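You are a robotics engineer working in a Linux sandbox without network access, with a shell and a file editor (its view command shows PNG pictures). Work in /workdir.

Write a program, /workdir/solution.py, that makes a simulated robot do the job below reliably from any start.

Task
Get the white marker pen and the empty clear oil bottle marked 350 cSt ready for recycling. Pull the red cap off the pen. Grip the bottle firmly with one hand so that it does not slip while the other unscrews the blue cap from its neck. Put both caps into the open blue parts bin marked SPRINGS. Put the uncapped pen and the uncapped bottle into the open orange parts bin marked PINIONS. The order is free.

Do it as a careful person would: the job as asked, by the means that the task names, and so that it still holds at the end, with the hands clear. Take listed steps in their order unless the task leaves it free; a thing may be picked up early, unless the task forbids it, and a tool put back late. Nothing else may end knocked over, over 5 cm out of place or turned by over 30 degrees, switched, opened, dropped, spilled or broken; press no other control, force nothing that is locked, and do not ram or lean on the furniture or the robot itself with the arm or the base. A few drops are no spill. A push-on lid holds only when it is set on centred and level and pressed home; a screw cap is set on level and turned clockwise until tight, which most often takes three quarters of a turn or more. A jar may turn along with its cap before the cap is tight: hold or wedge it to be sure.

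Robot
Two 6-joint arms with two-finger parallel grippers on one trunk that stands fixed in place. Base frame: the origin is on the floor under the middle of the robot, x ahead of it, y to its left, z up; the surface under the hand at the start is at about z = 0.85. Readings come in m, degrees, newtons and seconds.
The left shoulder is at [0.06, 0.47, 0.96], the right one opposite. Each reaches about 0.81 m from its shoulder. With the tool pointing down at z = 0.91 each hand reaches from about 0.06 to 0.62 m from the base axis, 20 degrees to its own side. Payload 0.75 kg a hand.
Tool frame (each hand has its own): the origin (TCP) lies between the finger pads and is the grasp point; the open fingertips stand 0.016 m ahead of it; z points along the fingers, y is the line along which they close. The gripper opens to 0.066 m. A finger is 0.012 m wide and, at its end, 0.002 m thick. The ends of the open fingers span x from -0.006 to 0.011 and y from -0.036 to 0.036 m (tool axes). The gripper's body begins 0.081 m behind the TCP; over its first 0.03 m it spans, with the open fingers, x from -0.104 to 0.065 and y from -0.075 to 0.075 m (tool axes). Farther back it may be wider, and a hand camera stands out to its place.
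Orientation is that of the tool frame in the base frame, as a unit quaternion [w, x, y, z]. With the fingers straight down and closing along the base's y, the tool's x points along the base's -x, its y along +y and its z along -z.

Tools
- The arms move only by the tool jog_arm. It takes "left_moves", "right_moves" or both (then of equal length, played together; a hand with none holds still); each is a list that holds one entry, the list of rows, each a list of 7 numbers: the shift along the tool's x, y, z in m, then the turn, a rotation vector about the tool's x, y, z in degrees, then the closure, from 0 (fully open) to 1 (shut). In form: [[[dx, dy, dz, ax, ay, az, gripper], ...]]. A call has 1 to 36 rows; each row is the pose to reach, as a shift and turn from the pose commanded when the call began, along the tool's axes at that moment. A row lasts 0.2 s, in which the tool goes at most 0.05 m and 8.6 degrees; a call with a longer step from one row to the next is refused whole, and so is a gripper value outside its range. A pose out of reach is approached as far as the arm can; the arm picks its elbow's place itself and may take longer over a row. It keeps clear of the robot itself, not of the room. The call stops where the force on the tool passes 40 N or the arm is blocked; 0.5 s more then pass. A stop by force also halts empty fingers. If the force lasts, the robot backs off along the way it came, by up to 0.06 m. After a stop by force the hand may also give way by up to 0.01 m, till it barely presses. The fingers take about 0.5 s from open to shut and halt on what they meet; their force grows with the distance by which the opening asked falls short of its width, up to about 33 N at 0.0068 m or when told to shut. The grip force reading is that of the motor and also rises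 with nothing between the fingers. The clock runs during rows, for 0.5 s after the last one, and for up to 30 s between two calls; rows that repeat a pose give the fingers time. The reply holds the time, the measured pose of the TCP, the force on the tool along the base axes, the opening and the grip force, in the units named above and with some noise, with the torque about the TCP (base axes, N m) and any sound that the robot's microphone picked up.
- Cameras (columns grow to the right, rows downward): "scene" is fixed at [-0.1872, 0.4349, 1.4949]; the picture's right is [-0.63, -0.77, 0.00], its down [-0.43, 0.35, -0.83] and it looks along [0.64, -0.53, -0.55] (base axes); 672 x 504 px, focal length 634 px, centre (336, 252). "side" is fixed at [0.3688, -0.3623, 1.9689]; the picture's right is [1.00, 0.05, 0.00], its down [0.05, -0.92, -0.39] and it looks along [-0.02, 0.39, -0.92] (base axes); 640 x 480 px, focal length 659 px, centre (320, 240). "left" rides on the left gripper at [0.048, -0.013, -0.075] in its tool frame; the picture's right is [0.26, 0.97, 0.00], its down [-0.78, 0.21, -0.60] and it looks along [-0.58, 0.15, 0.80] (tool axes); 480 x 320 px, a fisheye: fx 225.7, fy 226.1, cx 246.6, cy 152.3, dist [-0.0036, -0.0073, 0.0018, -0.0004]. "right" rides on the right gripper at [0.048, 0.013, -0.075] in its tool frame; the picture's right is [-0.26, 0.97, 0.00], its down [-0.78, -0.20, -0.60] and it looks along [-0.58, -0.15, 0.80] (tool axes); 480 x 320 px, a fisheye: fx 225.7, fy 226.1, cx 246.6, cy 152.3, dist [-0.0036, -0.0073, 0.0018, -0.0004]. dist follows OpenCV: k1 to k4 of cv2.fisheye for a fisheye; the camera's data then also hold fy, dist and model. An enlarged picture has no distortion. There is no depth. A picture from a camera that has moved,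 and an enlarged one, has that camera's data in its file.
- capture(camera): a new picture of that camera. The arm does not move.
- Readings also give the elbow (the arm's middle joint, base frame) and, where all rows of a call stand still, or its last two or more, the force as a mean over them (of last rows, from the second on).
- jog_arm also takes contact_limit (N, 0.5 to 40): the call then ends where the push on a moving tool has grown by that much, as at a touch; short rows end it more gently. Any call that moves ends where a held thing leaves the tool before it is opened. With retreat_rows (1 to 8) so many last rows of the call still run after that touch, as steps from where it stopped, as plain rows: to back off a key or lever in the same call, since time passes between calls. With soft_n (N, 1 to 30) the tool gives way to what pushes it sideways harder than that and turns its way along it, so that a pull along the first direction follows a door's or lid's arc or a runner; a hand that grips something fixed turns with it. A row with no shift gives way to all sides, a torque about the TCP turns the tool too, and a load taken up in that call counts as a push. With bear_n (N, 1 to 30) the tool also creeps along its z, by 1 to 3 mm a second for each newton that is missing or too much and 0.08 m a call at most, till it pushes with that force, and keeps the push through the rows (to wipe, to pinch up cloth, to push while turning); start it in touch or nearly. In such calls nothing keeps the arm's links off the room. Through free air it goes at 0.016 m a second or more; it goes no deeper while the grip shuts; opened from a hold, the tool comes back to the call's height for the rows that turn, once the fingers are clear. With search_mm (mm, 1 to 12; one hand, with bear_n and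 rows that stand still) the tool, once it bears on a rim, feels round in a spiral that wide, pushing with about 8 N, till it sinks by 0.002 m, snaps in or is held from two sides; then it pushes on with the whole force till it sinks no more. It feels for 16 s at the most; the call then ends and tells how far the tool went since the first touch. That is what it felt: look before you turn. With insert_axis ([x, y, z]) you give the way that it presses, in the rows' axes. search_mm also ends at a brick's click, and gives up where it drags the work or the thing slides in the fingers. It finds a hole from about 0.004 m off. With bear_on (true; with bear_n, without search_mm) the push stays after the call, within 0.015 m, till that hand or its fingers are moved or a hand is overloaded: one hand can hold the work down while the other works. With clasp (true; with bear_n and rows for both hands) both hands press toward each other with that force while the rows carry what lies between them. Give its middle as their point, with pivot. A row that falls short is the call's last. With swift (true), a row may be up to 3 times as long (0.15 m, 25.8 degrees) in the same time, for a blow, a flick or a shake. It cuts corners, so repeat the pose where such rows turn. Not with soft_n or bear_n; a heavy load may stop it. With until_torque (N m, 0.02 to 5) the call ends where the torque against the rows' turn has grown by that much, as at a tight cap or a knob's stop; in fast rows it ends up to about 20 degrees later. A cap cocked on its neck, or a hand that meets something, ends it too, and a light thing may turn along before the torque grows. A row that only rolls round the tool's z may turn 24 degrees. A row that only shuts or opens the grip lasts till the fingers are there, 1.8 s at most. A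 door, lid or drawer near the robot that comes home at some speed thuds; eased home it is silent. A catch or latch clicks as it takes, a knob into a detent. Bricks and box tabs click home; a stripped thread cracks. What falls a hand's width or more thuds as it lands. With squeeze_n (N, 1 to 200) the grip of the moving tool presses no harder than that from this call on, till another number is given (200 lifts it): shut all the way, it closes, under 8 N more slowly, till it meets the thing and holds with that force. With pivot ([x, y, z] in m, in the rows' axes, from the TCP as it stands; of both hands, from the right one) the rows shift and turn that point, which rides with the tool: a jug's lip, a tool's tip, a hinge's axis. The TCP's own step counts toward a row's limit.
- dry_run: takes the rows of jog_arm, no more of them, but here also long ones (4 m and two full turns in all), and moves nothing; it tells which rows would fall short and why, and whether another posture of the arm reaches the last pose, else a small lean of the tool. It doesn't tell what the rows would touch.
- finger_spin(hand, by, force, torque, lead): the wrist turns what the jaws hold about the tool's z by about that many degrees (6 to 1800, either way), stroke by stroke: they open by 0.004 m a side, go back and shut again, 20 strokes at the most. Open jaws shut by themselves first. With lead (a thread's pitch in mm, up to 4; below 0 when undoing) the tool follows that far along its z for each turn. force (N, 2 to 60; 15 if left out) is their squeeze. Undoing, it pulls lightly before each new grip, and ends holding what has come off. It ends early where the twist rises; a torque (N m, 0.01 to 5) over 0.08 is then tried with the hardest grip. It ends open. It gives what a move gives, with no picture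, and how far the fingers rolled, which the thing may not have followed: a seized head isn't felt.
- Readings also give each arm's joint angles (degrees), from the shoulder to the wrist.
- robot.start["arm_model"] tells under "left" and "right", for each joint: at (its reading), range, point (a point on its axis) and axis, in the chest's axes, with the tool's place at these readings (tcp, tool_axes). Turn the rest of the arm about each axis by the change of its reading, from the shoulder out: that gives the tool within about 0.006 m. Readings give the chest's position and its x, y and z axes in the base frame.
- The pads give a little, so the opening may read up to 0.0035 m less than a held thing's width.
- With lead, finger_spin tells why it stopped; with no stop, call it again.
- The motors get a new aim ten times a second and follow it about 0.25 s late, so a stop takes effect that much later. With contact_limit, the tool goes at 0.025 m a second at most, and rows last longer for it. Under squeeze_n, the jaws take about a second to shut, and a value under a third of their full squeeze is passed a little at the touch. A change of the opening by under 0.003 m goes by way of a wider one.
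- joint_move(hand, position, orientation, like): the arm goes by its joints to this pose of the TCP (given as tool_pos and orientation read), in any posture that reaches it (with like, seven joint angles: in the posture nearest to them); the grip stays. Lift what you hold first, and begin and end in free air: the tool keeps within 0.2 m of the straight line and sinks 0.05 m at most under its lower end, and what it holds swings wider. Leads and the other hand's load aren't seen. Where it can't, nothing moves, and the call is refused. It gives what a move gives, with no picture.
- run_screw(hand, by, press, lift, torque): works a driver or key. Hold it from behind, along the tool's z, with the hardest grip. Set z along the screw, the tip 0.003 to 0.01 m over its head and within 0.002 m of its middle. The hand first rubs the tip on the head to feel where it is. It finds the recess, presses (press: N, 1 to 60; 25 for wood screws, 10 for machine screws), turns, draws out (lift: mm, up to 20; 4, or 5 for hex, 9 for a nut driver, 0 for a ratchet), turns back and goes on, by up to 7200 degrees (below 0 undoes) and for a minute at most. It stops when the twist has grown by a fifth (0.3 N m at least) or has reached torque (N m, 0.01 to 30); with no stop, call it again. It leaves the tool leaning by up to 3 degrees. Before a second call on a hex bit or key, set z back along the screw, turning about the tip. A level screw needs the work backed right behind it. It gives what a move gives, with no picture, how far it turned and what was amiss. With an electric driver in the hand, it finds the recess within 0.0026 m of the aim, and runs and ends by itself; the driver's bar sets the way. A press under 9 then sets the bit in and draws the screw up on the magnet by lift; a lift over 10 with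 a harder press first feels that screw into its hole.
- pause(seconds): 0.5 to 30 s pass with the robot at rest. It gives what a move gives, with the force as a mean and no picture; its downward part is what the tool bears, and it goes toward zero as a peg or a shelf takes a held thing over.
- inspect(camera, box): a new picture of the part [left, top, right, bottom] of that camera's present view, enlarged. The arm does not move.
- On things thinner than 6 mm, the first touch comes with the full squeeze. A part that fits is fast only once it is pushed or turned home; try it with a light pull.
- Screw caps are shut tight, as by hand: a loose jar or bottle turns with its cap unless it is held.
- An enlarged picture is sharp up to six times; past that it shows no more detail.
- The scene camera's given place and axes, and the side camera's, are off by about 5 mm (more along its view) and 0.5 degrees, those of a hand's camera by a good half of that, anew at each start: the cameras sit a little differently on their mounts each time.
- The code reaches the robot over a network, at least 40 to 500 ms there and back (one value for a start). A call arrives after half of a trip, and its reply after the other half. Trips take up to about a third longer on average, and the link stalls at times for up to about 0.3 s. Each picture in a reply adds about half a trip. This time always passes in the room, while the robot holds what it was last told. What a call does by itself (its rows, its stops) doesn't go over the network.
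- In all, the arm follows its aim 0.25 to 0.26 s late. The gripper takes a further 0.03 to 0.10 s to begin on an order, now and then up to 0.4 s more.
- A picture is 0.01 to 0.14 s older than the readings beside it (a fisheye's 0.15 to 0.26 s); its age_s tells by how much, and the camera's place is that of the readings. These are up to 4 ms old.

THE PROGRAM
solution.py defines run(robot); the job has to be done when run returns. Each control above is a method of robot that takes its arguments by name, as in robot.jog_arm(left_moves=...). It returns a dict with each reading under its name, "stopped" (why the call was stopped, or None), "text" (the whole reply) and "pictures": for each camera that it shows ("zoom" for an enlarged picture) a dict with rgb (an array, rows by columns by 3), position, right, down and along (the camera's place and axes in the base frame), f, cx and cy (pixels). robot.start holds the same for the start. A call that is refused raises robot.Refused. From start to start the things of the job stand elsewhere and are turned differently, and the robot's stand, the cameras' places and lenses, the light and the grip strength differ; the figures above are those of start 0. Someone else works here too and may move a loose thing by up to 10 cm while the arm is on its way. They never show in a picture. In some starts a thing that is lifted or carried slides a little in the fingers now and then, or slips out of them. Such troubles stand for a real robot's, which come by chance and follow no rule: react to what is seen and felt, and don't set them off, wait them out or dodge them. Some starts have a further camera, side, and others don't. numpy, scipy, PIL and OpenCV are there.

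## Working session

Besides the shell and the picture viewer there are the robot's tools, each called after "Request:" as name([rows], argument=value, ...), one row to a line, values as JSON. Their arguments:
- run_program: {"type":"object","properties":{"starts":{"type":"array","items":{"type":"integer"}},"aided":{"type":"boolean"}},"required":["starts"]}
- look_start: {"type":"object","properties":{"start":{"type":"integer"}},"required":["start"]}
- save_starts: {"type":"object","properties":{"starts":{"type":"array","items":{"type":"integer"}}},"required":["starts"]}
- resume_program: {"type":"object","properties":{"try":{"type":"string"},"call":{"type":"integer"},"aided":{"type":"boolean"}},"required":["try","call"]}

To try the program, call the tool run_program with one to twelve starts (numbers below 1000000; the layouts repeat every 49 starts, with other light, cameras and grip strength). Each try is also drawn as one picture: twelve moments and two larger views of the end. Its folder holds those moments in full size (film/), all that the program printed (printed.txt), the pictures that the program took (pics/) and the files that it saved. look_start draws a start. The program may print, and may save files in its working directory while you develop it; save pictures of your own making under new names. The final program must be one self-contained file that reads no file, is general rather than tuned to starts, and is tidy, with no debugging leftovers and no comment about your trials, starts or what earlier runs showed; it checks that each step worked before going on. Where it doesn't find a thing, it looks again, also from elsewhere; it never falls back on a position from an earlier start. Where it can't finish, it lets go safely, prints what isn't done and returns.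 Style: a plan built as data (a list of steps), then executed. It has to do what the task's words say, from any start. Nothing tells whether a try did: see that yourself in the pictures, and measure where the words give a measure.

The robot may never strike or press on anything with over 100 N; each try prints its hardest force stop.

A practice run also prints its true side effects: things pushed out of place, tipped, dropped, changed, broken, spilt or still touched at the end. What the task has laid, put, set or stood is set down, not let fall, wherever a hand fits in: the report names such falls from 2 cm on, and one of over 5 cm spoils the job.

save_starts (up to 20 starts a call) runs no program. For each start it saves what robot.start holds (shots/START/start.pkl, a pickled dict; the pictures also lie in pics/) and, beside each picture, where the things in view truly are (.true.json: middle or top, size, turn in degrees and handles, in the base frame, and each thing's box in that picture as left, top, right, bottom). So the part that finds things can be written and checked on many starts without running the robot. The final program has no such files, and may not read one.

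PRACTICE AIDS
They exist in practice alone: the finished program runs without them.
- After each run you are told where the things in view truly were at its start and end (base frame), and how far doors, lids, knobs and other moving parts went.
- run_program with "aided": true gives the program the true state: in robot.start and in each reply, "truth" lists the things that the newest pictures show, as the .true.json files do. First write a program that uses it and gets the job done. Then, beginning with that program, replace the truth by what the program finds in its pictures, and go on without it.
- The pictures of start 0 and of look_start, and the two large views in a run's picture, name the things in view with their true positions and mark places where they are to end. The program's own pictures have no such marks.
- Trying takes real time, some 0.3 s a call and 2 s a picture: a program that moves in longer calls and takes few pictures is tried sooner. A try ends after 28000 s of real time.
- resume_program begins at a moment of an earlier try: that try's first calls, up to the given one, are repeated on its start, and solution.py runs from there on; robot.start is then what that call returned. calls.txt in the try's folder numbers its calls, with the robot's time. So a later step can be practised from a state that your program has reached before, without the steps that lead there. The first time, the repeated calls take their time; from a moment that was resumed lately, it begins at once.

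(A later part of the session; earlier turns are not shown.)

```bash
cd /workdir && cat src/e_plan.py src/f_motion.py
```

```text
# ---------------------------------------------------------------- planning

ROOMY = 0.05
STANDOFF = 0.06
PULL = 0.04
RELEASE = 0.009
STROKE = 170 * DEG
PARK = np.array([-20, -10, 90, 0, 90, 0]) * DEG
RANDOM = np.random.default_rng(0)


class Body:
    """Convex solids that move together, with points along their edges."""

    def __init__(self, placed, spacing):
        clouds = [pose(solid.points) for solid, pose in placed]
        planes = [Solid(cloud).planes for cloud in clouds]
        self.planes, self.first = np.vstack(planes), np.cumsum([0] + [len(p) for p in planes[:-1]])
        self.points = np.vstack([filled(cloud, spacing) for cloud in clouds])
        low, high = self.points.min(axis=0), self.points.max(axis=0)
        self.middle, self.half = (low + high) / 2, (high - low) / 2

    def distance(self, points, limit):
        points = points[(abs(points - self.middle) < self.half + limit).all(axis=1)]
        if not len(points):
            return limit
        heights = self.planes[:, :3] @ points.T + self.planes[:, 3:]
        return min(limit, np.maximum.reduceat(heights, self.first).min())

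    def gap(self, pose, other, other_pose, limit=ROOMY):
        if norm(pose(self.middle) - other_pose(other.middle)) > norm(self.half) + norm(other.half) + limit:
            return limit
        relative = pose.inverse() @ other_pose
        limit = self.distance(relative(other.points), limit)
        return limit if limit < 0 else other.distance(relative.local(self.points), limit)


@functools.lru_cache(maxsize=None)
def hand_body(hand, millimetres):
    return Body(hand_solids(hand, Pose(), millimetres / 1000), 0.014)


@functools.lru_cache(maxsize=None)
def thing_body(thing, cap):
    return Body(thing.solids(), 0.008)


LINK_BODY = Body([(LINK, Pose())], 0.05)


class Room:
    """What one hand, with its load, has to keep clear of."""

    def __init__(self, world, hand, opening=None, alone=False, but=None):
        self.hand, self.arm, self.back = hand, world.arms[hand], world.back
        self.body = hand_body(hand, round(1000 * (opening or world.opening[hand])))
        self.load = world.held(hand)
        self.things, self.contents = [], []
        self.spots = np.array([t.pose.p[:2] for t in world.known() if not t.holder]).reshape(-1, 1, 2)
        for t in world.known():
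            if t not in (self.load, but) and not (alone and t.holder):
                binned = not t.holder and t.name not in BINS and world.bin_at(t.pose.p)
                (self.contents if binned else self.things).append((thing_body(t, t.cap), world.where(t)))
        self.limbs = [] if alone else Room.limbs_of(world, other(hand), world.joints(other(hand)))

    @staticmethod
    def limbs_of(world, hand, q):
        arm = world.arms[hand]
        return ([(hand_body(hand, round(1000 * world.opening[hand])), arm.pose(q))]
                + [(LINK_BODY, pose) for _, pose in link_solids(arm, q)])

    def height(self, points):
        """Clearance of the bench, which is taken to rise behind its bare front and the things."""
        behind = points[:, 0] - self.back
        for spot in self.spots[self.spots[:, 0, 0] > self.back - 0.02]:
            behind = np.minimum(behind, norm(points[:, :2] - spot) - 0.06)
        return (points[:, 2] - TABLE - (1.2 * behind).clip(0, 0.25)).min()

    def movers(self, q):
        tool = self.arm.pose(q)
        load = [(thing_body(self.load, self.load.cap), tool @ self.load.pose)] if self.load else []
        return [(self.body, tool), (LINK_BODY, link_solids(self.arm, q)[1][1])] + load

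    @staticmethod
    def between(movers, obstacles, gap=ROOMY):
        for (body, pose), obstacle in itertools.product(movers, obstacles):
            if gap > 0:
                gap = body.gap(pose, *obstacle, gap)
        return gap

    def gap_to(self, q):
        return self.between(self.movers(q), self.limbs)

    def gap(self, q, low=False):
        """The least clearance in a posture.  With low, fingertips and load may reach the bench."""
        movers = self.movers(q)
        clouds = [pose(body.points) for body, pose in movers]
        if low:
            clouds = [clouds[0][self.body.points[:, 2] < -0.02]]
        gap = self.between(movers, self.things + self.limbs, min(ROOMY, self.height(np.vstack(clouds))))
        return self.between(movers, self.contents, gap - 0.005) + 0.005

    def rate(self, poses, wanted, least=0.002):
        """Below 0 if the poses can't be taken in turn, else up to 1.5 for clearance and slack."""
        qs = [self.arm.angles(pose) for pose in poses]
        slack = min(self.arm.slack(q) for q in qs)
        if slack < 0 or abs(np.diff(qs, axis=0)).max() > 100 * DEG:
            return -3 + min(slack, 0)
        gap = ROOMY
        for q in qs:
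            gap = min(gap, self.gap(q, low=True))
            if gap < least:
                return max(-3, 40 * (gap - least) - 0.5)
        return np.sqrt(np.clip(gap / wanted, 0, 1)) + 0.5 * np.sqrt(min(slack / (15 * DEG), 1))


def optimise(score, ranges, tries=250):
    """The best (score, result) of a function, by random search and refinement."""
    low, high = np.array(ranges, float).T
    pool = [(*score(*x), x) for x in RANDOM.uniform(low, high, (tries, len(low)))]
    for width, keep in ((0.15, 8), (0.1, 6), (0.07, 4), (0.04, 3), (0.02, 2)):
        pool = sorted(pool, key=lambda entry: -entry[0])[:keep]
        near = np.repeat([entry[2] for entry in pool], 64 // keep, axis=0)
        near = (near + width * (high - low) * RANDOM.normal(size=near.shape)).clip(low, high)
        pool += [(*score(*x), x) for x in near]
    return max(pool, key=lambda entry: entry[0])[:2]


# A way to hold a round thing: ranges of the place along its axis, of the fingers' slant toward
# that axis (degrees) and of the side (above 0: the hand's wide back faces the cap), and how far
# the fingertips reach past the axis.
Hold = namedtuple("Hold", "along slant side depth width")
HOLDS = {
    "pen": {"cap": Hold((0.052, 0.06), (-48, -2), (-1, 1), 0.012, 2 * PEN_RADIUS),
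            "body": Hold((-0.022, -0.004), (0, 38), (-1, 1), 0.011, 2 * PEN_RADIUS)},
    "bottle": {"body": Hold((0.012, 0.014), (-6, -4.5), (1, 1), 0.011, 2 * BOTTLE_RADIUS),
               "cap": Hold((0.05, 0.05), (-90, -90), (1, 1), 0.008, 0.026)}}
LOOSE_HOLDS = {
    "pen": Hold((-0.02, 0.005), (-35, 35), (-1, 1), 0.011, 2 * PEN_RADIUS),
    "bottle": Hold((-0.02, 0.012), (-35, 35), (-1, 1), 0.011, 2 * BOTTLE_RADIUS),
    "red cap": Hold((-0.006, 0.006), (-90, 90), (-1, 1), 0.012, 2 * PEN_RADIUS),
    "blue cap": Hold((0, 0), (-90, 90), (-1, 1), 0.008, 0.026)}


def grip(hold, along, slant, side, around):
    """The tool's pose in the thing's frame."""
    inward = heading(around)
    z = np.cos(slant * DEG) * inward + np.sin(slant * DEG) * Z
    y = np.copysign(1, side) * np.cross(Z, inward)
    return Pose(Z * along - z * (TIP - hold.depth), axes(z, np.cross(y, z)))


def backed(pose, distance):
    return pose @ Pose(-Z * distance)


def fingertips(opening):
    return box((-0.0012, 0.0085), (-opening / 2 - 0.002, opening / 2 + 0.002), [TIP])


def lying(tool):
    """Axes that lay a thing along x with the tool, given in the thing's frame, above it."""
    return np.column_stack([Z, -Y, X]) @ axes(Z, -tool.R[:, 2] + 1e-6 * X).T


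def swung(yaw, pitch, lean):
    return turn(Z * yaw) @ turn(Y * pitch * DEG) @ turn(X * lean * DEG)


def opening_for(hold):
    return min(OPEN, hold.width + (0.016 if hold.width < 0.02 else 0.026))


def settled(world, thing, tool, opening):
    """A grasp in the base frame, drawn back as far as its fingertips need to clear the bench."""
    lack = world.floor(world.where(thing).p) + 0.001 - tool(fingertips(opening))[:, 2].min()
    return backed(tool, max(0, lack) / max(-tool.R[2, 2], 0.2))


def plan_pick(world, hand, thing, hold):
    """Score and grip with which a hand lifts a resting thing."""
    opening, pose = opening_for(hold), world.where(thing)
    room = Room(world, hand, opening, alone=True, but=thing)

    def score(along, slant, side, around):
        inner = grip(hold, along, slant, side, around)
        tool = settled(world, thing, pose @ inner, opening)
        depth = hold.depth - norm(tool.p - pose(inner.p))
        if depth < 0.003 or tool.R[2, 2] > 0:
            return -4 + tool.R[2, 2] * -0.5, inner
        rating = room.rate([tool, backed(tool, STANDOFF), tool.shifted(Z * 0.03)], 0.02)
        return rating + (rating > 0) * 150 * min(depth, 0.008), inner

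    return optimise(score, [hold.along, hold.slant, hold.side, (-np.pi, np.pi)], 400)


def plan_meeting(world, thing, cap_hand, hold):
    """Score, the holder's pose, and the grip with which the free hand takes the other part."""
    first, second = thing.holder, other(thing.holder)
    screwed, held = thing.name == "bottle", thing.pose.inverse()
    rooms = {first: Room(world, first, alone=True),
             second: Room(world, second, opening_for(hold), alone=True)}
    axial = abs(hold.slant[0]) == 90
    base = np.arctan2(held.R[1, 2], held.R[0, 2])

    def score(x, y, z, yaw, pitch, lean, along, slant, side, around):
        inner = grip(hold, along, slant, side, base + around)
        pose = Pose([x, y, z], swung(yaw, pitch, lean) @ lying(held if abs(held.R[2, 2]) < 0.9 else inner))
        tools = {first: [pose @ held], second: [backed(pose @ inner, STANDOFF), pose @ inner]}
        if screwed:
            tools[cap_hand] += [tools[cap_hand][-1] @ Pose(R=turn(-Z * STROKE * k / 4)) for k in range(1, 5)]
        for h in HANDS:
            tools[h].append(tools[h][-1].shifted(pose.R[:, 2] * (PULL if h == cap_hand else -PULL)))
        qs = [(world.arms[h], world.arms[h].angles(p)) for h in HANDS for p in tools[h]]
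        slack = min(arm.slack(q) for arm, q in qs)
        if slack < 0:
            return -4 + slack, None
        apart = min(rooms[first].body.gap(a, rooms[second].body, b, 0.03)
                    for a, b in itertools.product(tools[first][:-1], tools[second][:-1]))
        if apart < 0.004:
            return -3.5 + 5 * apart, None
        rating = min(rooms[h].rate(tools[h], 0.03) for h in HANDS)
        bend = min(min(q[2] for _, q in qs) / (75 * DEG), 1)
        bonus = np.sqrt(apart / 0.03) + bend - 2 * (z - TABLE) - 2 * abs(x - (world.front + world.back) / 2)
        return rating + (rating > 0) * max(bonus, 0), (tools[first][0], inner)

    across = -np.pi / 2 if cap_hand == "right" else np.pi / 2
    turns = (-np.pi, np.pi) if axial or abs(held.R[2, 2]) > 0.9 else (-1.2, 1.2)
    return optimise(score, [(world.front + 0.05, world.back - 0.06), (-0.2, 0.2), (TABLE + 0.04, TABLE + 0.2),
                            (across - 0.8, across + 0.8), (-70, -20) if screwed else (-20, 20), (-45, 45),
                            hold.along, hold.slant, hold.side, turns], 500)


def plan_release(world, thing, target):
    """Score and pose at which the holder lets go of a thing: in a bin, or with none on the bench.

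    In a bin the pose is given in the bin's frame.
    """
    hand, held, points = thing.holder, thing.pose.inverse(), thing.points()
    opening, long = world.opening[hand] + RELEASE, thing.seat > 0
    room = Room(world, hand, opening, alone=True)
    if abs(held.R[2, 2]) > 0.75 and not long:
        level = axes(-np.sign(held.R[2, 2]) * Z).T
    elif thing.name == "bottle" and not target:
        level = np.eye(3)
    else:
        level = lying(held)
    if target:
        base, ranges = target.pose, [(-0.035, 0.035), (-0.012, 0.012) if long else (-0.05, 0.05)]
    else:
        base, ranges = Pose(), [(world.front + 0.04, world.back - 0.04), (-0.3, 0.3)]

    def liking(pose):
        """The pen goes along a side of its bin to leave room; the bench's middle suits both hands."""
        if not target:
            return -2 * abs(pose.p[1])
        return 25 * min(abs(pose.p[0]), 0.028) - abs(pose.R[0, 2]) if thing.name == "pen" else 0

    def score(x, y, lift, yaw, pitch, lean):
        pose = base @ Pose([x, y, 0], swung(yaw, pitch, lean) @ level)
        lowest = min(pose(points)[:, 2].min(), (pose @ held)(fingertips(opening))[:, 2].min())
        pose = pose.shifted(Z * (world.floor(pose.p) + lift - lowest))
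        fall = pose.p[2] - world.floor(pose.p) + (points @ level[2]).min()
        if fall > 0.017 or world.bin_at(pose.p) is not target:
            return -4 - fall, None
        tool = pose @ held
        rating = room.rate([tool, tool.shifted(Z * 0.025), tool.shifted(Z * STANDOFF)], 0.012 if target else 0.03)
        inner = base.inverse() @ pose
        return rating + (rating > 0) * max(1 - 25 * fall + liking(inner), 0), inner

    tall = np.ptp(points @ level[2]) > 0.05
    pitch, lean = (1, 1) if tall else (8, 35) if long else (30, 35)
    lifts = (0.001, 0.002) if tall else (0.002, 0.017)
    return optimise(score, [*ranges, lifts, (-np.pi, np.pi), (-pitch, pitch), (-lean, lean)], 500)


def sweep(arm, a, b, straight):
    """Postures in small steps from a to b; with straight, the fingers keep to a line."""
    start, end = arm.pose(a).p, arm.pose(b).p
    shares = np.linspace(0, 1, int(max(norm(b - a) / (7 * DEG), norm(end - start) / 0.015)) + 2)[1:]
    qs = [a + t * (b - a) for t in shares]
    if straight:
        qs = [arm.angles(Pose(start + t * (end - start), arm.pose(q).R)) for t, q in zip(shares, qs)]
    return qs


def plan_route(room, start, goal):
    """Legs, each a list of postures, that lead clear of everything from start to goal."""
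    arm = room.arm
    ends = [(q, room.gap(q)) for q in (start, goal)]
    slack = min(0, arm.slack(start), arm.slack(goal)) - 3 * DEG

    def leg(a, b, margin):
        for straight in (True, False):
            qs = sweep(arm, a, b, straight)
            if min(map(arm.slack, qs)) > slack and abs(np.diff([a] + qs, axis=0)).max() < 20 * DEG:
                needs = [min([margin] + [gap - 0.002 + 0.05 * norm(q - end) for end, gap in ends]) for q in qs]
                order = RANDOM.permutation(len(qs))
                return qs if all(room.gap(qs[k]) >= needs[k] for k in order) else None
        return None

    def raised(q, angle):
        return [q - np.array([0, angle, 0, 0, 0, 0]) * DEG] if angle else []

    lifts = sorted(itertools.product((0, 7, 14, 24), repeat=2), key=sum)
    for margin in (0.03, 0.015):
        detours = [raised(start, a) + raised(goal, b) for a, b in lifts]
        detours += [raised(start, RANDOM.choice((0, 10)))
                    + raised((start + goal) / 2 + RANDOM.normal(size=6) * [0.3, 0.2, 0.3, 0.5, 0.4, 0.7], 15)
                    + raised(goal, RANDOM.choice((0, 10))) for _ in range(60)]
        for vias in detours:
            stops = [start] + vias + [goal]
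            legs = list(itertools.takewhile(bool, (leg(a, b, margin) for a, b in zip(stops, stops[1:]))))
            if len(legs) == len(vias) + 1:
                return legs
    return None


# ------------------------------------------------------------------ motion

FRICTION = np.array([0.15, 0.45, 0.35, 0.15, 0.15, 0.2]) * DEG


class Pilot:
    """Moves the arms to postures of the estimate, making up for their sag and friction."""

    def __init__(self, robot, world):
        self.robot, self.world = robot, world
        self.aims = {h: world.q[h].copy() for h in HANDS}
        self.preload = {h: np.zeros(6) for h in HANDS}
        self.closure = {h: 1 - min(world.opening[h] / OPEN, 1) for h in HANDS}
        self.heard = ""

    def call(self, name, **arguments):
        try:
            reply = getattr(self.robot, name)(**arguments)
        except self.robot.Refused as refusal:
            raise Trouble(f"{name} was refused: {refusal}") from None
        self.world.read(reply)
        self.heard += str(reply.get("heard", ""))
        return reply

    def commands(self, hand, legs):
        """One commanded posture a row, easing in and out of each leg."""
        arm, q, preload = self.world.arms[hand], self.world.joints(hand), self.preload[hand]
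        lag, rows = self.aims[hand] - q - preload, [self.aims[hand]]
        for leg in legs:
            knots = [rows[-1]]
            for goal in leg:
                preload = (preload + 3 * (goal - q)).clip(-FRICTION, FRICTION)
                knots.append(goal + lag + preload)
                q = goal
            poses = [arm.pose(knot) for knot in knots]
            steps = [max(np.array(a.apart(b)) / (0.04, 7.5 * DEG)) + 1e-6 for a, b in zip(poses, poses[1:])]
            ends = np.cumsum([0] + steps)
            count = int(ends[-1] + 2.99)
            speed = np.minimum(np.arange(1, count + 1), np.arange(count, 0, -1)).clip(0, 3)
            marks = np.cumsum(speed) / speed.sum() * ends[-1]
            rows += list(np.column_stack([np.interp(marks, ends, column) for column in np.transpose(knots)]))
        self.preload[hand] = preload
        return rows[1:]

    def jog(self, rows):
        """Send commanded postures, given for one or both hands, with the present closures."""
        count = max(map(len, rows.values()))
        for first in range(0, count, 22):
            moves, aims = {}, {}
            for hand, qs in rows.items():
                arm = self.world.arms[hand]
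                part = (qs + qs[-1:] * count)[first:min(first + 22, count)]
                steps = [arm.pose(self.aims[hand]).inverse() @ arm.pose(q) for q in part]
                moves[hand + "_moves"] = [[[*s.p.tolist(), *(turn_of(s.R) / DEG).tolist(), self.closure[hand]]
                                           for s in steps]]
                aims[hand] = part[-1]
            stopped = self.call("jog_arm", **moves)["stopped"]
            if stopped:
                self.aims.update({hand: self.world.q[hand].copy() for hand in rows})
                raise Trouble(f"a move was stopped: {stopped}")
            self.aims.update(aims)

    def follow(self, routes):
        self.jog({hand: self.commands(hand, legs) for hand, legs in routes.items()})

    def line(self, hand, pose):
        arm = self.world.arms[hand]
        start = self.world.tool(hand)
        shares = np.linspace(0, 1, int(start.apart(pose)[0] / 0.008) + 2)[1:]
        qs = [arm.angles(start.toward(pose, share)) for share in shares]
        if abs(np.diff([self.world.joints(hand)] + qs, axis=0)).max() > 40 * DEG or arm.slack(qs[-1]) < -15 * DEG:
            raise Trouble(f"the {hand} arm can't go straight to its aim")
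        return qs

    def glide(self, hand, pose, tolerance=0.01, tries=4):
        """Go straight to a pose, and correct till the tool is that near to it."""
        for _ in range(tries):
            self.follow({hand: [self.line(hand, pose)]})
            distance, angle = self.world.tool(hand).apart(pose)
            if distance < tolerance and angle < 8 * tolerance + DEG:
                break
        return distance

    def travel(self, hand, goal, opening=None):
        """Go through free air to a posture."""
        route = plan_route(Room(self.world, hand, opening), self.world.joints(hand), goal)
        if route is None:
            raise Trouble(f"no clear way for the {hand} hand")
        if opening:
            self.closure[hand] = 1 - opening / OPEN
        self.follow({hand: route})

    def shove(self, shifts, roll=0.0):
        """Shift the commands, and roll them about the fingers, wherever the hands have got to."""
        count = int(max(3, abs(roll) / (8 * DEG) + 1, max(map(norm, shifts.values())) / 0.01 + 1))
        rows = {}
        for hand, shift in shifts.items():
            arm = self.world.arms[hand]
            start = arm.pose(self.aims[hand])
            rows[hand] = [arm.angles(start.shifted(t * shift) @ Pose(R=turn(Z * t * roll)))
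                          for t in np.linspace(0, 1, count + 1)[1:]]
        self.jog(rows)

    def jaws(self, hand, opening):
        self.closure[hand] = float(np.clip(1 - opening / OPEN, 0, 1))
        self.jog({hand: [self.aims[hand]] * 3})
```

```bash
cd /workdir && cat src/g_job.py; cat dev/harness.py dev/full.py dev/tools.py build.py
```

```text
# ----------------------------------------------------------------- the job

LOOKOUTS = [("left", 0.05, 0.22), ("right", -0.05, 0.22), ("left", 0.3, 0.22), ("right", -0.3, 0.22),
            ("left", 0.15, 0.32), ("right", -0.15, 0.32)]


class Job:
    """The robot's actions.  Each checks its result and raises Trouble if that is amiss."""

    def __init__(self, robot):
        self.world = World(robot.start)
        self.pilot = Pilot(robot, self.world)
        views = [self.world.view(camera, picture) for camera, picture in robot.start["pictures"].items()]
        for view in views:
            self.world.observe(view)
        self.seek(views)
        self.world.survey_bench()

    # Looking

    def capture(self, camera):
        return self.world.view(camera, self.pilot.call("capture", camera=camera)["pictures"][camera])

    def seek(self, views, suspects=()):
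        """Find the lost and the suspect things anew.  What lies in a bin moves with it."""
        world = self.world
        for thing in world.separate():
            if thing.lost or thing in suspects:
                before = thing.pose
                contents = [t for t in world.known() if t is not thing and self.lies_in(t, thing)]
                thing.lost = not find(world, views, thing) and not thing.holder
                if contents and norm(thing.pose.p - before.p) > 0.008:
                    way = thing.pose.R[:, 0] * np.sign(thing.pose.R[:, 0] @ before.R[:, 0])
                    for content in contents:
                        world.let_go(content, Pose(thing.pose.p, axes(Z, way)) @ before.inverse() @ content.pose)

    def look(self, cameras, *needed):
        """Look with some cameras, and with all if a thing is not where it should be."""
        world, views, seen, suspects = self.world, [], set(), set()
        for camera in list(cameras) + [c for c in world.cameras + list(HANDS) if c not in cameras]:
            if len(views) == len(cameras) and not suspects and seen.issuperset(needed):
                return
            views.append(self.capture(camera))
            shown, missing = world.observe(views[-1])
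            seen |= shown
            suspects |= missing | {t for t in needed if t in shown and not t.holder and camera in HANDS
                                   and paleness(world, views[-1], t) < -0.3}
        if suspects:
            world.doubt(0.01)
        self.seek(views, suspects | set(needed) - seen)

    def confirm(self, hand, thing):
        """Check with a hand's camera that a thing is still where the plan has it."""
        before = self.world.where(thing)
        self.look([hand], thing)
        after = self.world.where(thing)
        axis = 0 if thing.name in BINS else 2
        if thing.lost or norm(after.p - before.p) > 0.025 or after.R[:, axis] @ before.R[:, axis] < 0.96:
            raise Trouble(f"the {thing.name} is not where it was")

    def check_load(self, hand):
        """Check that a hand still has its load, and see how that lies between the fingers now."""
        thing = self.world.held(hand)
        if self.is_empty(hand):
            raise Trouble(f"the {thing.name} has slipped out of the {hand} hand")
        self.world.loosen(thing.name, GRIPPED)
        self.look([hand])

    def locate(self, *things):
        """Make sure of where things are, looking from other places if need be."""
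        world = self.world
        self.look(world.cameras, *[t for t in world.separate() if t.lost])
        for hand, y, height in [(h, None, None) for h in HANDS] + LOOKOUTS:
            if any(thing.lost for thing in things) and not world.held(hand):
                lookout = Pose([0.33, y, TABLE + height], turn(Y * np.pi)) if height else None
                with contextlib.suppress(Trouble):
                    self.park(other(hand))
                    self.pilot.travel(hand, world.arms[hand].angles(lookout) if lookout else PARK, OPEN)
                self.look([hand], *things)
        for thing in things:
            if thing.lost:
                raise Trouble(f"the {thing.name} is nowhere to be seen")

    def is_empty(self, hand):
        return self.world.opening[hand] < 0.006

    def lies_in(self, thing, container):
        return not (thing.lost or thing.holder) and self.world.bin_at(thing.pose.p) is container

    # Moving out of the way

    def park(self, hand):
        if not self.world.held(hand) and abs(self.world.joints(hand) - PARK).max() > 10 * DEG:
            self.pilot.travel(hand, PARK)

    def make_way(self, hand, poses):
        """Take the other hand away from where this one is to go."""
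        world, aside = self.world, other(hand)
        if not world.held(aside):
            return self.park(aside)
        mine, room = Room(world, hand, alone=True), Room(world, aside)
        for swing, lift in itertools.product(range(0, 90, 12), (0, 6, 12)):
            goal = world.joints(aside) - np.array([swing, lift, 0, 0, 0, 0]) * DEG
            mine.limbs = Room.limbs_of(world, aside, goal)
            if (min(mine.gap_to(world.arms[hand].angles(pose)) for pose in poses) >= ROOMY
                    and room.gap(goal) > 0.03):
                return self.pilot.travel(aside, goal) if swing or lift else None
        raise Trouble(f"the {aside} hand can't make way")

    def withdraw(self, hand):
        """Take a hand out from among the things: back along its fingers or up, whichever is freer."""
        world, arm = self.world, self.world.arms[hand]
        room, tool = Room(world, hand), world.tool(hand)
        if room.gap(world.joints(hand)) < 0.02:
            def freedom(way):
                qs = [arm.angles(tool.shifted(way * t)) for t in (0.2, 0.5, 1)]
                return sum(map(room.gap, qs)) + min(0, arm.slack(qs[-1]))
            ways = [STANDOFF * unit(share * Z - (1 - share) * tool.R[:, 2]) for share in (0.1, 0.5, 1)]
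            self.pilot.glide(hand, tool.shifted(max(ways, key=freedom)), tries=1)

    def recover(self):
        """After trouble: note what has slipped, and free the hands."""
        world = self.world
        for hand in HANDS:
            thing = world.held(hand)
            if thing and self.is_empty(hand):
                world.let_go(thing, world.where(thing))
                thing.lost = True
        for hand in sorted(HANDS, key=lambda h: world.held(h) is not None):
            with contextlib.suppress(Trouble):
                if not world.held(hand) and self.pilot.closure[hand] == 1:
                    self.pilot.jaws(hand, world.opening[hand] + RELEASE)
                self.withdraw(hand)

    # Gripping and letting go

    def take(self, hand, thing, hold, inner):
        """Bring a hand to a grip on a thing, looking on the way, and shut it."""
        world, pilot, opening = self.world, self.pilot, opening_for(hold)

        def aim(distance):
            return backed(settled(world, thing, world.where(thing) @ inner, opening), distance)

        self.make_way(hand, [aim(0), aim(STANDOFF)]) if not thing.holder else None
        pilot.travel(hand, world.arms[hand].angles(aim(STANDOFF)), opening)
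        for distance in (0.03, 0.01):
            self.confirm(hand, thing)
            if Room(world, hand, but=thing).rate([aim(0), aim(distance)], 0.02, -0.002) < 0:
                raise Trouble(f"the way to the {thing.name} is not free")
            pilot.glide(hand, aim(distance), 0.001 + distance / 10)
        pilot.glide(hand, aim(0), 0.0015, 3)
        self.shut(hand, thing, hold)

    def shut(self, hand, thing, hold):
        self.pilot.jaws(hand, 0)
        if not hold.width - 0.0045 < self.world.opening[hand] < hold.width + 0.003:
            raise Trouble(f"the {hand} hand did not get the {thing.name}")

    def attach(self, hand, thing, pose):
        """Note that a thing, last seen at pose, now lies centred between a hand's fingers."""
        inner = self.world.tool(hand).inverse() @ pose
        inner = Pose(inner.p * [1, 0, 1], axes(inner.R[:, 2] * [1, 0, 1], inner.R[:, 0]))
        self.world.put(thing, inner, GRIPPED, hand)
        thing.lost = False

    def fetch(self, thing, options, sequel):
        """Pick a thing up by the first good (hand, hold) from which the sequel can be planned."""
        world, choices = self.world, []
        for hand, hold in options:
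            score, inner = (-1, None) if world.held(hand) else plan_pick(world, hand, thing, hold)
            if score > 0:
                saved, opening = world.save(), world.opening[hand]
                thing.pose, thing.holder, world.opening[hand] = inner.inverse(), hand, hold.width
                score += 10 * (sequel()[0] > 0)
                world.restore(saved)
                world.opening[hand] = opening
                choices.append((score - 0.15 * len(choices), hand, hold, inner))
                if score > 12.1:
                    break
        if not choices:
            raise Trouble(f"neither hand can get at the {thing.name}")
        _, hand, hold, inner = max(choices, key=lambda choice: choice[0])
        self.take(hand, thing, hold, inner)
        self.attach(hand, thing, thing.pose)
        self.pilot.glide(hand, world.tool(hand).shifted(Z * (0.07 if world.bin_at(world.where(thing).p) else 0.03)))
        self.check_load(hand)

    def planned(self, thing, sequel):
        """The plan of the sequel for a held thing, which is set down for another grip if there is none."""
        for _ in range(2):
            score, plan = sequel()
            if score > 0:
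                return plan
        self.set_down(thing)
        raise Trouble(f"the {thing.name} needs another grip")

    def set_down(self, thing):
        score, pose = plan_release(self.world, thing, None)
        if score < 0:
            raise Trouble(f"no room to set the {thing.name} down")
        self.release(thing, None, pose)

    def release(self, thing, target, inner):
        """Lower a held thing to a pose in a bin or on the bench, let go and draw back."""
        world, pilot, hand = self.world, self.pilot, thing.holder
        grip_then = thing.pose

        def aim(height):
            return ((target.pose @ inner if target else inner) @ thing.pose.inverse()).shifted(Z * height)

        def check():
            world.loosen(thing.name, GRIPPED)
            self.confirm(hand, target) if target else self.look([hand])
            if self.is_empty(hand) or np.greater(thing.pose.apart(grip_then), (0.012, 15 * DEG)).any():
                raise Trouble(f"the {thing.name} has slid in the fingers")

        self.make_way(hand, [aim(0), aim(STANDOFF)])
        pilot.travel(hand, world.arms[hand].angles(aim(STANDOFF + 0.01)))
        for height in (0.045, 0.012):
            check()
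            pilot.glide(hand, aim(height), 0.002 + height / 30)
        check()
        pilot.glide(hand, aim(0), 0.002, 3)
        if self.is_empty(hand):
            raise Trouble(f"the {thing.name} has slipped out of the {hand} hand")
        pose, tool = world.where(thing), aim(0)
        pilot.jaws(hand, world.opening[hand] + RELEASE)
        world.let_go(thing, pose)
        pilot.glide(hand, tool.shifted(Z * 0.03), tries=1)
        pilot.glide(hand, tool.shifted(Z * (STANDOFF + 0.015)), tries=1)

    # Taking caps off

    def apart(self, axis, cap_hand):
        return (self.world.tool(cap_hand).p - self.world.tool(other(cap_hand)).p) @ axis

    def pull(self, thing, cap_hand):
        """Draw the hands apart till the cap is well clear; either arm may have to do most of it."""
        axis = self.world.where(thing).R[:, 2]
        start = self.apart(axis, cap_hand)
        for share in (1, 0.3, 1.7, 0.3):
            lack = 2 * PULL - (self.apart(axis, cap_hand) - start)
            if lack < 0.025 or any(map(self.is_empty, HANDS)):
                return
            with contextlib.suppress(Trouble):
                self.pilot.shove({cap_hand: axis * lack * share / 2, other(cap_hand): -axis * lack * (1 - share / 2)})
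        raise Trouble(f"the cap does not come off the {thing.name}")

    def unscrew(self, thing, cap_hand):
        """Turn the cap stroke by stroke under a light pull, till it comes away."""
        world, pilot, holder = self.world, self.pilot, other(cap_hand)
        hold, tension = HOLDS[thing.name]["cap"], 0.02
        across = world.tool(cap_hand).R[:, 0] @ world.where(thing).R
        inner = Pose(Z * (thing.seat + TIP - hold.depth), axes(-Z, across))
        for _ in range(5):
            axis = world.where(thing).R[:, 2]
            start = self.apart(axis, cap_hand)
            try:
                pilot.shove({holder: -axis * tension, cap_hand: axis * 0.002})
                pilot.shove({cap_hand: 0 * axis}, -STROKE)
                if self.apart(axis, cap_hand) - start < 0.006:
                    pilot.shove({holder: axis * tension, cap_hand: -axis * 0.002})
            except Trouble:
                tension *= 0.7
            if self.apart(axis, cap_hand) - start > 0.006 or any(map(self.is_empty, HANDS)):
                return
            pilot.jaws(cap_hand, opening_for(hold))
            back = world.joints(cap_hand)
            back[5] = world.arms[cap_hand].angles(world.where(thing) @ inner)[5]
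            pilot.follow({cap_hand: [sweep(world.arms[cap_hand], world.joints(cap_hand), back, False)]})
            self.confirm(cap_hand, thing)
            pilot.glide(cap_hand, world.where(thing) @ inner, 0.0015, 3)
            self.shut(cap_hand, thing, hold)
        raise Trouble(f"the cap does not come off the {thing.name}")

    def sort_out(self, thing, cap_hand, inners):
        """After a pull, note which hand has what.  inners: the thing's pose in each hand before it."""
        world, cap, holder = self.world, thing.cap, other(cap_hand)
        seated = Pose(Z * thing.seat)
        thing.cap = None
        self.attach(holder, thing, world.tool(holder) @ inners[holder])
        self.attach(cap_hand, cap, world.tool(cap_hand) @ inners[cap_hand] @ seated)
        full = [hand for hand in HANDS if not self.is_empty(hand)]
        if len(full) < 2:
            joined = "pop" not in self.pilot.heard
            if full:
                lacking, place = (cap, seated) if full == [holder] else (thing, Pose())
                world.put(lacking, inners[full[0]] @ place, 2 * GRIPPED, full[0])
                view = self.capture(full[0])
                match = world.search(view, lacking, world.screens(view, lacking))
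                joined = match.score > 0.5 if match.share > 0.4 else joined
                self.attach(other(full[0]), lacking, world.where(lacking))
            if joined:
                hand = (full or [holder])[0]
                thing.cap, cap.pose, cap.holder = cap, None, None
                self.attach(hand, thing, world.tool(hand) @ inners[hand])
            raise Trouble(f"a hand has lost its hold on the {thing.name}")

    # The steps of the plan

    def uncap(self, thing):
        world, pilot, holds = self.world, self.pilot, HOLDS[thing.name]
        bins = [world.things[name] for name in BINS]
        self.locate(thing, *bins)
        nearer = HANDS[int(bins[0].pose.p[1] < bins[1].pose.p[1])]

        def roles():
            """The hand that gets the cap, and the hold that is left for the free hand."""
            by_cap = thing.pose.inverse().p[2] > thing.seat - 0.015
            return (thing.holder, holds["body"]) if by_cap else (other(thing.holder), holds["cap"])

        def sequel():
            return plan_meeting(world, thing, *roles())

        if not thing.holder:
            self.fetch(thing, [(hand if part == "cap" else other(hand), holds[part])
                               for hand in (nearer, other(nearer)) for part in holds], sequel)
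        first, (cap_hand, hold) = thing.holder, roles()
        self.park(other(first))
        tool, inner = self.planned(thing, sequel)
        pose = tool @ thing.pose
        pilot.travel(first, world.arms[first].angles(tool))
        pilot.glide(first, tool)
        self.check_load(first)
        if np.greater(world.where(thing).apart(pose), (0.02, 12 * DEG)).any():
            raise Trouble(f"the {thing.name} has slid in the fingers")
        self.take(other(first), thing, hold, inner)
        pose, pilot.heard = world.where(thing), ""
        inners = {hand: world.tool(hand).inverse() @ pose for hand in HANDS}
        self.attach(other(cap_hand), thing, pose)
        if thing.name == "bottle":
            self.unscrew(thing, cap_hand)
        self.pull(thing, cap_hand)
        self.sort_out(thing, cap_hand, inners)
        for hand in HANDS:
            self.check_load(hand)

    def stow(self, thing, target):
        self.locate(thing, target)

        def sequel():
            return plan_release(self.world, thing, target)

        if not self.lies_in(thing, target):
            if not thing.holder:
                hands = HANDS if target.pose.p[1] > 0 else HANDS[::-1]
                self.fetch(thing, [(hand, LOOSE_HOLDS[thing.name]) for hand in hands], sequel)
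            hand = thing.holder
            self.release(thing, target, self.planned(thing, sequel))
            self.look([hand], target)
        if not self.lies_in(thing, target):
            raise Trouble(f"the {thing.name} is not in the {target.name}")


# ---------------------------------------------------------------- the plan

Step = namedtuple("Step", "action names")

PLAN = [
    Step("uncap", ["pen"]),
    Step("stow", ["red cap", "blue bin"]),
    Step("stow", ["pen", "orange bin"]),
    Step("uncap", ["bottle"]),
    Step("stow", ["blue cap", "blue bin"]),
    Step("stow", ["bottle", "orange bin"]),
]
ATTEMPTS = 6


def state(job, step):
    """A step is done, due, or waits for a cap to come off."""
    thing, *rest = [job.world.things[name] for name in step.names]
    if step.action == "uncap":
        return "due" if thing.cap else "done"
    if thing.cap or thing not in job.world.separate():
        return "waiting"
    return "done" if job.lies_in(thing, *rest) else "due"


def work(job, attempts):
    """Do the steps that are due, those first whose thing is in a hand."""
    things = job.world.things
    while due := [k for k, step in enumerate(PLAN) if state(job, step) == "due" and attempts[k] < ATTEMPTS]:
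        k = min(due, key=lambda k: things[PLAN[k].names[0]].holder is None)
        step = PLAN[k]
        attempts[k] += 1
        try:
            getattr(job, step.action)(*[things[name] for name in step.names])
        except Trouble as trouble:
            print(f"{step.action} {step.names[0]}: {trouble}")
            job.recover()
            if attempts[k] == ATTEMPTS and things[step.names[0]].holder:
                with contextlib.suppress(Trouble):
                    job.set_down(things[step.names[0]])


def run(robot):
    job, attempts = Job(robot), [0] * len(PLAN)
    for _ in range(3):
        work(job, attempts)
        for hand in HANDS:
            with contextlib.suppress(Trouble):
                job.park(hand)
        job.look(job.world.cameras)
        undone = [step for step in PLAN if state(job, step) != "done"]
        if not undone:
            print("Done: both caps are in the blue bin, the pen and the bottle in the orange bin.")
            return
    for step in undone:
        print("Not done:", step.action, " in the ".join(step.names))
"""Practice wrapper: logs every call, compares the estimate with the truth when aided."""
import sys,pickle,time,traceback,os
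sys.path.insert(0,'/workdir/dev')
import numpy as np,cv2
import main
from main import *
from tools import overlay,truth_poses
NAMES={'marker pen':'pen','marker cap':'red cap','damper oil bottle':'bottle','oil bottle cap':'blue cap'}
def mm(v,d=0): return (np.asarray(v)*1000).round(d) if d else (np.asarray(v)*1000).round().astype(int)
class Spy:
    def __init__(s,robot):
        s.robot=robot; s.start=robot.start; s.Refused=robot.Refused; s.n=0; s.log=[]; s.events=[]; s.f=open('log.txt','w'); s.job=None; s.truth=robot.start.get('truth'); s.t0=time.time(); s.rest={}
    def say(s,*a): print(*a,file=s.f,flush=True)
    def __getattr__(s,name):
        def call(**k):
            st=[f.name for f in traceback.extract_stack() if 'main.py' in f.filename and f.name not in('call','capture','jog','follow','run','<lambda>','work')]
            try: r=getattr(s.robot,name)(**k)
            except s.Refused as e: s.say('REFUSED',name,e); raise
            s.n+=1; s.truth=r.get('truth',s.truth); o=f"{s.n} {'>'.join(st)}"
            if name in('capture','inspect'): o+=' '+k['camera']
            elif name!='jog_arm': o+=' '+name
            for h in HANDS:
                if h+'_moves' in k or k.get('hand')==h:
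                    o+=f" {h[0].upper()}{len(k.get(h+'_moves',[[]])[0])} p{mm(r[h+'_tool_pos'])} F{np.round(r[h+'_ft_force']).astype(int)} w{r[h+'_gripper_width']*1000:.1f}"
            if r.get('stopped'): o+=' STOP '+str(r['stopped'])[:120]
            if r.get('heard'): o+=' HEARD '+str(r['heard'])
            s.say(o,f"t{r.get('clock',0):.0f}" if 'clock' in r else '')
            for t in r.get('truth') or []:
                n=NAMES.get(t['name']) or (t['name']=='parts bin' and 'bin')
                if not n or not s.job: continue
                if n=='bin':
                    c=np.array(t['centre']); old=s.rest.setdefault('bins',[])
                    if all(norm(c-o)>.003 for o in old): old.append(c); s.say('   TRUE bin at',mm(c),t.get('yaw'))
                elif not s.job.world.things[n].holder and s.job.world.things[n].pose is not None:
                    if norm(s.rest.get(n,np.zeros(3))-t['centre'])>.004: s.rest[n]=np.array(t['centre']); s.say('   TRUE',n,'at',mm(t['centre']),t.get('yaw'),t.get('tilt'))
            s.log.append((name,k,{a:b for a,b in r.items() if a!='pictures'},st)); s.events.append(('read',s.log[-1][2]))
            return r
        return call
def snap(w): return dict(errors={k:e.copy() for k,e in w.errors.items()},P=w.P.copy(),q=dict(w.q),opening=dict(w.opening),fb=(w.front,w.back),things={n:(t.pose and (t.pose.p,t.pose.R),t.holder,bool(t.cap),t.lost) for n,t in w.things.items()})
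def install(spy):
    vi=View.__init__
    def init(v,c,p): vi(v,c,p); v.picture=p
    View.__init__=init
    observe=World.observe; glide=Pilot.glide; jog=Pilot.jog; spy.lag=[]; ji=Job.__init__; fi=main.find
    def jinit(j,r): spy.job=j; ji(j,r)
    def err(w,ts):
        o=''
        for t in spy.truth or []:
            n=NAMES.get(t['name'])
            if n and w.things[n].pose is not None and (w.things[n] in ts or w.things[n].holder): o+=f" err {n}{mm(w.where(w.things[n]).p-t['centre'])}"
        return o
    def obs(w,v,things=None):
        if things: return observe(w,v,things)
        t0={h:w.tool(h).p for h in HANDS}; p0={t:t.pose.p for t in w.known()}
        spy.events.append(('see',spy.n,v.camera,v.picture,snap(w)))
        seen,miss=observe(w,v,things)
        o='   seen '+','.join(f"{t.name}{mm(t.pose.p-p0[t]) if norm(t.pose.p-p0[t])>.002 else ''}" for t in seen)+(' MISSING '+','.join(t.name for t in miss) if miss else '')
        if v.camera in HANDS and norm(w.tool(v.camera).p-t0[v.camera])>.002: o+=f" tool{mm(w.tool(v.camera).p-t0[v.camera])}"
        spy.say(o+err(w,seen)); os.makedirs('ov',exist_ok=True); cv2.imwrite(f'ov/{spy.n:03d}_{v.camera}.jpg',overlay(w,v,1.5))
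        return seen,miss
    def fnd(w,views,t):
        p=t.pose; t0=time.time(); r=fi(w,views,t)
        spy.say(f'   FIND {t.name} {r} {time.time()-t0:.0f}s',(f'at {mm(t.pose.p)} z{t.pose.R[:,2].round(1)} ev {evidence(w,views,t):.2f}' if t.pose else ''),(f'moved {mm(t.pose.p-p.p)}' if p else ''),err(w,[t])); return r
    def gl(p,hand,pose,*a,**k):
        d=glide(p,hand,pose,*a,**k); t=p.world.tool(hand)
        if d>.002: spy.say(f"   off {mm(t.p-pose.p)} {t.apart(pose)[1]/DEG:.1f}deg")
        return d
    def jg(p,rows,**k):
        b={h:(p.aims[h].copy(),p.world.q[h].copy()) for h in rows}; jog(p,rows,**k)
        for h in rows: spy.lag.append((spy.n,h,*b[h],np.array(rows[h]),p.world.q[h].copy(),p.preload[h].copy(),p.world.held(h) and p.world.held(h).name))
    def planner(name):
        f=getattr(main,name)
        def g(*a):
            t0=time.time(); r=f(*a); spy.say(f'   PLAN {name[5:]}',*[getattr(x,'name',x) for x in a if isinstance(x,(str,Thing))],f'{r[0]:.2f} {time.time()-t0:.0f}s'); return r
        setattr(main,name,g)
    for n in ('plan_pick','plan_meeting','plan_release'): planner(n)
    World.observe=obs; Pilot.glide=gl; Pilot.jog=jg; Job.__init__=jinit; main.find=fnd
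def play(robot,body):
    spy=Spy(robot); install(spy)
    import builtins
    main.print=lambda *a:(spy.say('##',*a),builtins.print(*a))
    try: body(spy)
    except Exception: spy.say(traceback.format_exc()); print(traceback.format_exc()[-400:])
    finally:
        spy.say(f'END real {time.time()-spy.t0:.0f}s')
        pickle.dump((spy.log,spy.lag),open('log.pkl','wb')); pickle.dump((robot.start,spy.events),open('events.pkl','wb'))
def unsnap(w,d):
    w.errors={k:e.copy() for k,e in d['errors'].items()}; w.P=d['P'].copy(); w.q=dict(d['q']); w.opening=dict(d['opening']); w.front,w.back=d['fb']
    caps={'pen':'red cap','bottle':'blue cap'}
    for n,(p,h,c,l) in d['things'].items():
        t=w.things[n]; t.pose=p and Pose(*p); t.holder=h; t.cap=w.things[caps[n]] if c else None; t.lost=l
def offline(run,call):
    """World and view at a picture of an earlier try."""
    import glob
    start,ev=pickle.load(open(glob.glob(f'/workdir/runs/{run}*/events.pkl')[0],'rb')); w=World(start)
    e=[e for e in ev if e[0]=='see' and e[1]<=call][-1]; unsnap(w,e[4]); return w,w.view(e[2],e[3])
def resumed(spy,run,call):
    start,ev=pickle.load(open(f'/workdir/runs/{run}/events.pkl','rb')); log,lag=pickle.load(open(f'/workdir/runs/{run}/log.pkl','rb'))
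    job=Job.__new__(Job); spy.job=job; job.world=w=World(start); job.pilot=Pilot(spy,w)
    e=[e for e in ev if e[0]=='see' and e[1]<=call][-1]; unsnap(w,e[4]); w.observe(w.view(e[2],e[3])); w.read(spy.start); spy.n=call
    for h in HANDS:
        l=[l for l in lag if l[1]==h and l[0]<=call]
        if l: job.pilot.aims[h]=l[-1][4][-1].copy(); job.pilot.preload[h]=l[-1][6].copy()
        g=[k[h+'_moves'][0][-1][6] for n,k,r,st in log[:call] if h+'_moves' in k]
        if g: job.pilot.closure[h]=g[-1]
    return job
import os
for k in ('OMP_NUM_THREADS','OPENBLAS_NUM_THREADS'): os.environ[k]='1'
import sys; sys.path.insert(0,'/workdir/dev')
import harness
def run(robot): harness.play(robot,harness.main.run)
import sys,pickle,json,glob,time
sys.path.insert(0,'/workdir/dev'); sys.path.insert(0,'/workdir')
from main import *
from mont import mont
np.set_printoptions(precision=1,suppress=True,linewidth=170)
def shot(i):
    s=pickle.load(open(f'/workdir/shots/{i}/start.pkl','rb')); th={}
    for f in glob.glob(f'/workdir/shots/{i}/pics/*.true.json'):
        for t in json.load(open(f))['things']: th[(t['name'],tuple(t['centre']))]=t
    return s,truth_poses(list(th.values()))
def truth_poses(T):
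    o={}; bins=sorted([t for t in T if t['name']=='parts bin'],key=lambda t:t['centre'][1]); g={t['name']:t for t in T}
    for n,t in zip(('blue bin','orange bin'),bins): o[n]=Pose(t['centre'],turn(Z*t['yaw']*DEG))
    if 'marker pen' in g and 'marker cap' in g:
        a=np.array(g['marker cap']['centre'])-g['marker pen']['centre']; a[2]=0
        o['pen']=Pose(np.array(g['marker pen']['centre'])+Z*.0005,axes(a))
    if 'damper oil bottle' in g: o['bottle']=Pose(g['damper oil bottle']['centre'])
    return o
def overlay(w,v,k=2,things=None):
    im=cv2.resize(v.rgb[:,:,::-1].clip(0,255).astype(np.uint8),None,fx=k,fy=k,interpolation=cv2.INTER_CUBIC)
    B=[b for t in (things or w.known()) for b in w.borders(v,t,w.where(t),w.screens(v,t))]
    if v.camera in HANDS: B+=list(w.finger_borders(v))
    for c,p,n,s in B:
        for a in v.project(p): cv2.circle(im,tuple(((a+.5)*k-.5).round().astype(int)),1 if k>1.4 else 0,(0,255,0),-1)
    return im
import glob,sys
src=''.join(open(f).read() for f in sorted(glob.glob('/workdir/src/*.py'))).rstrip()+'\n'
open('/workdir/dev/main.py','w').write(src)
if len(sys.argv)>1 and sys.argv[1]=='final': open('/workdir/solution.py','w').write(src)
```

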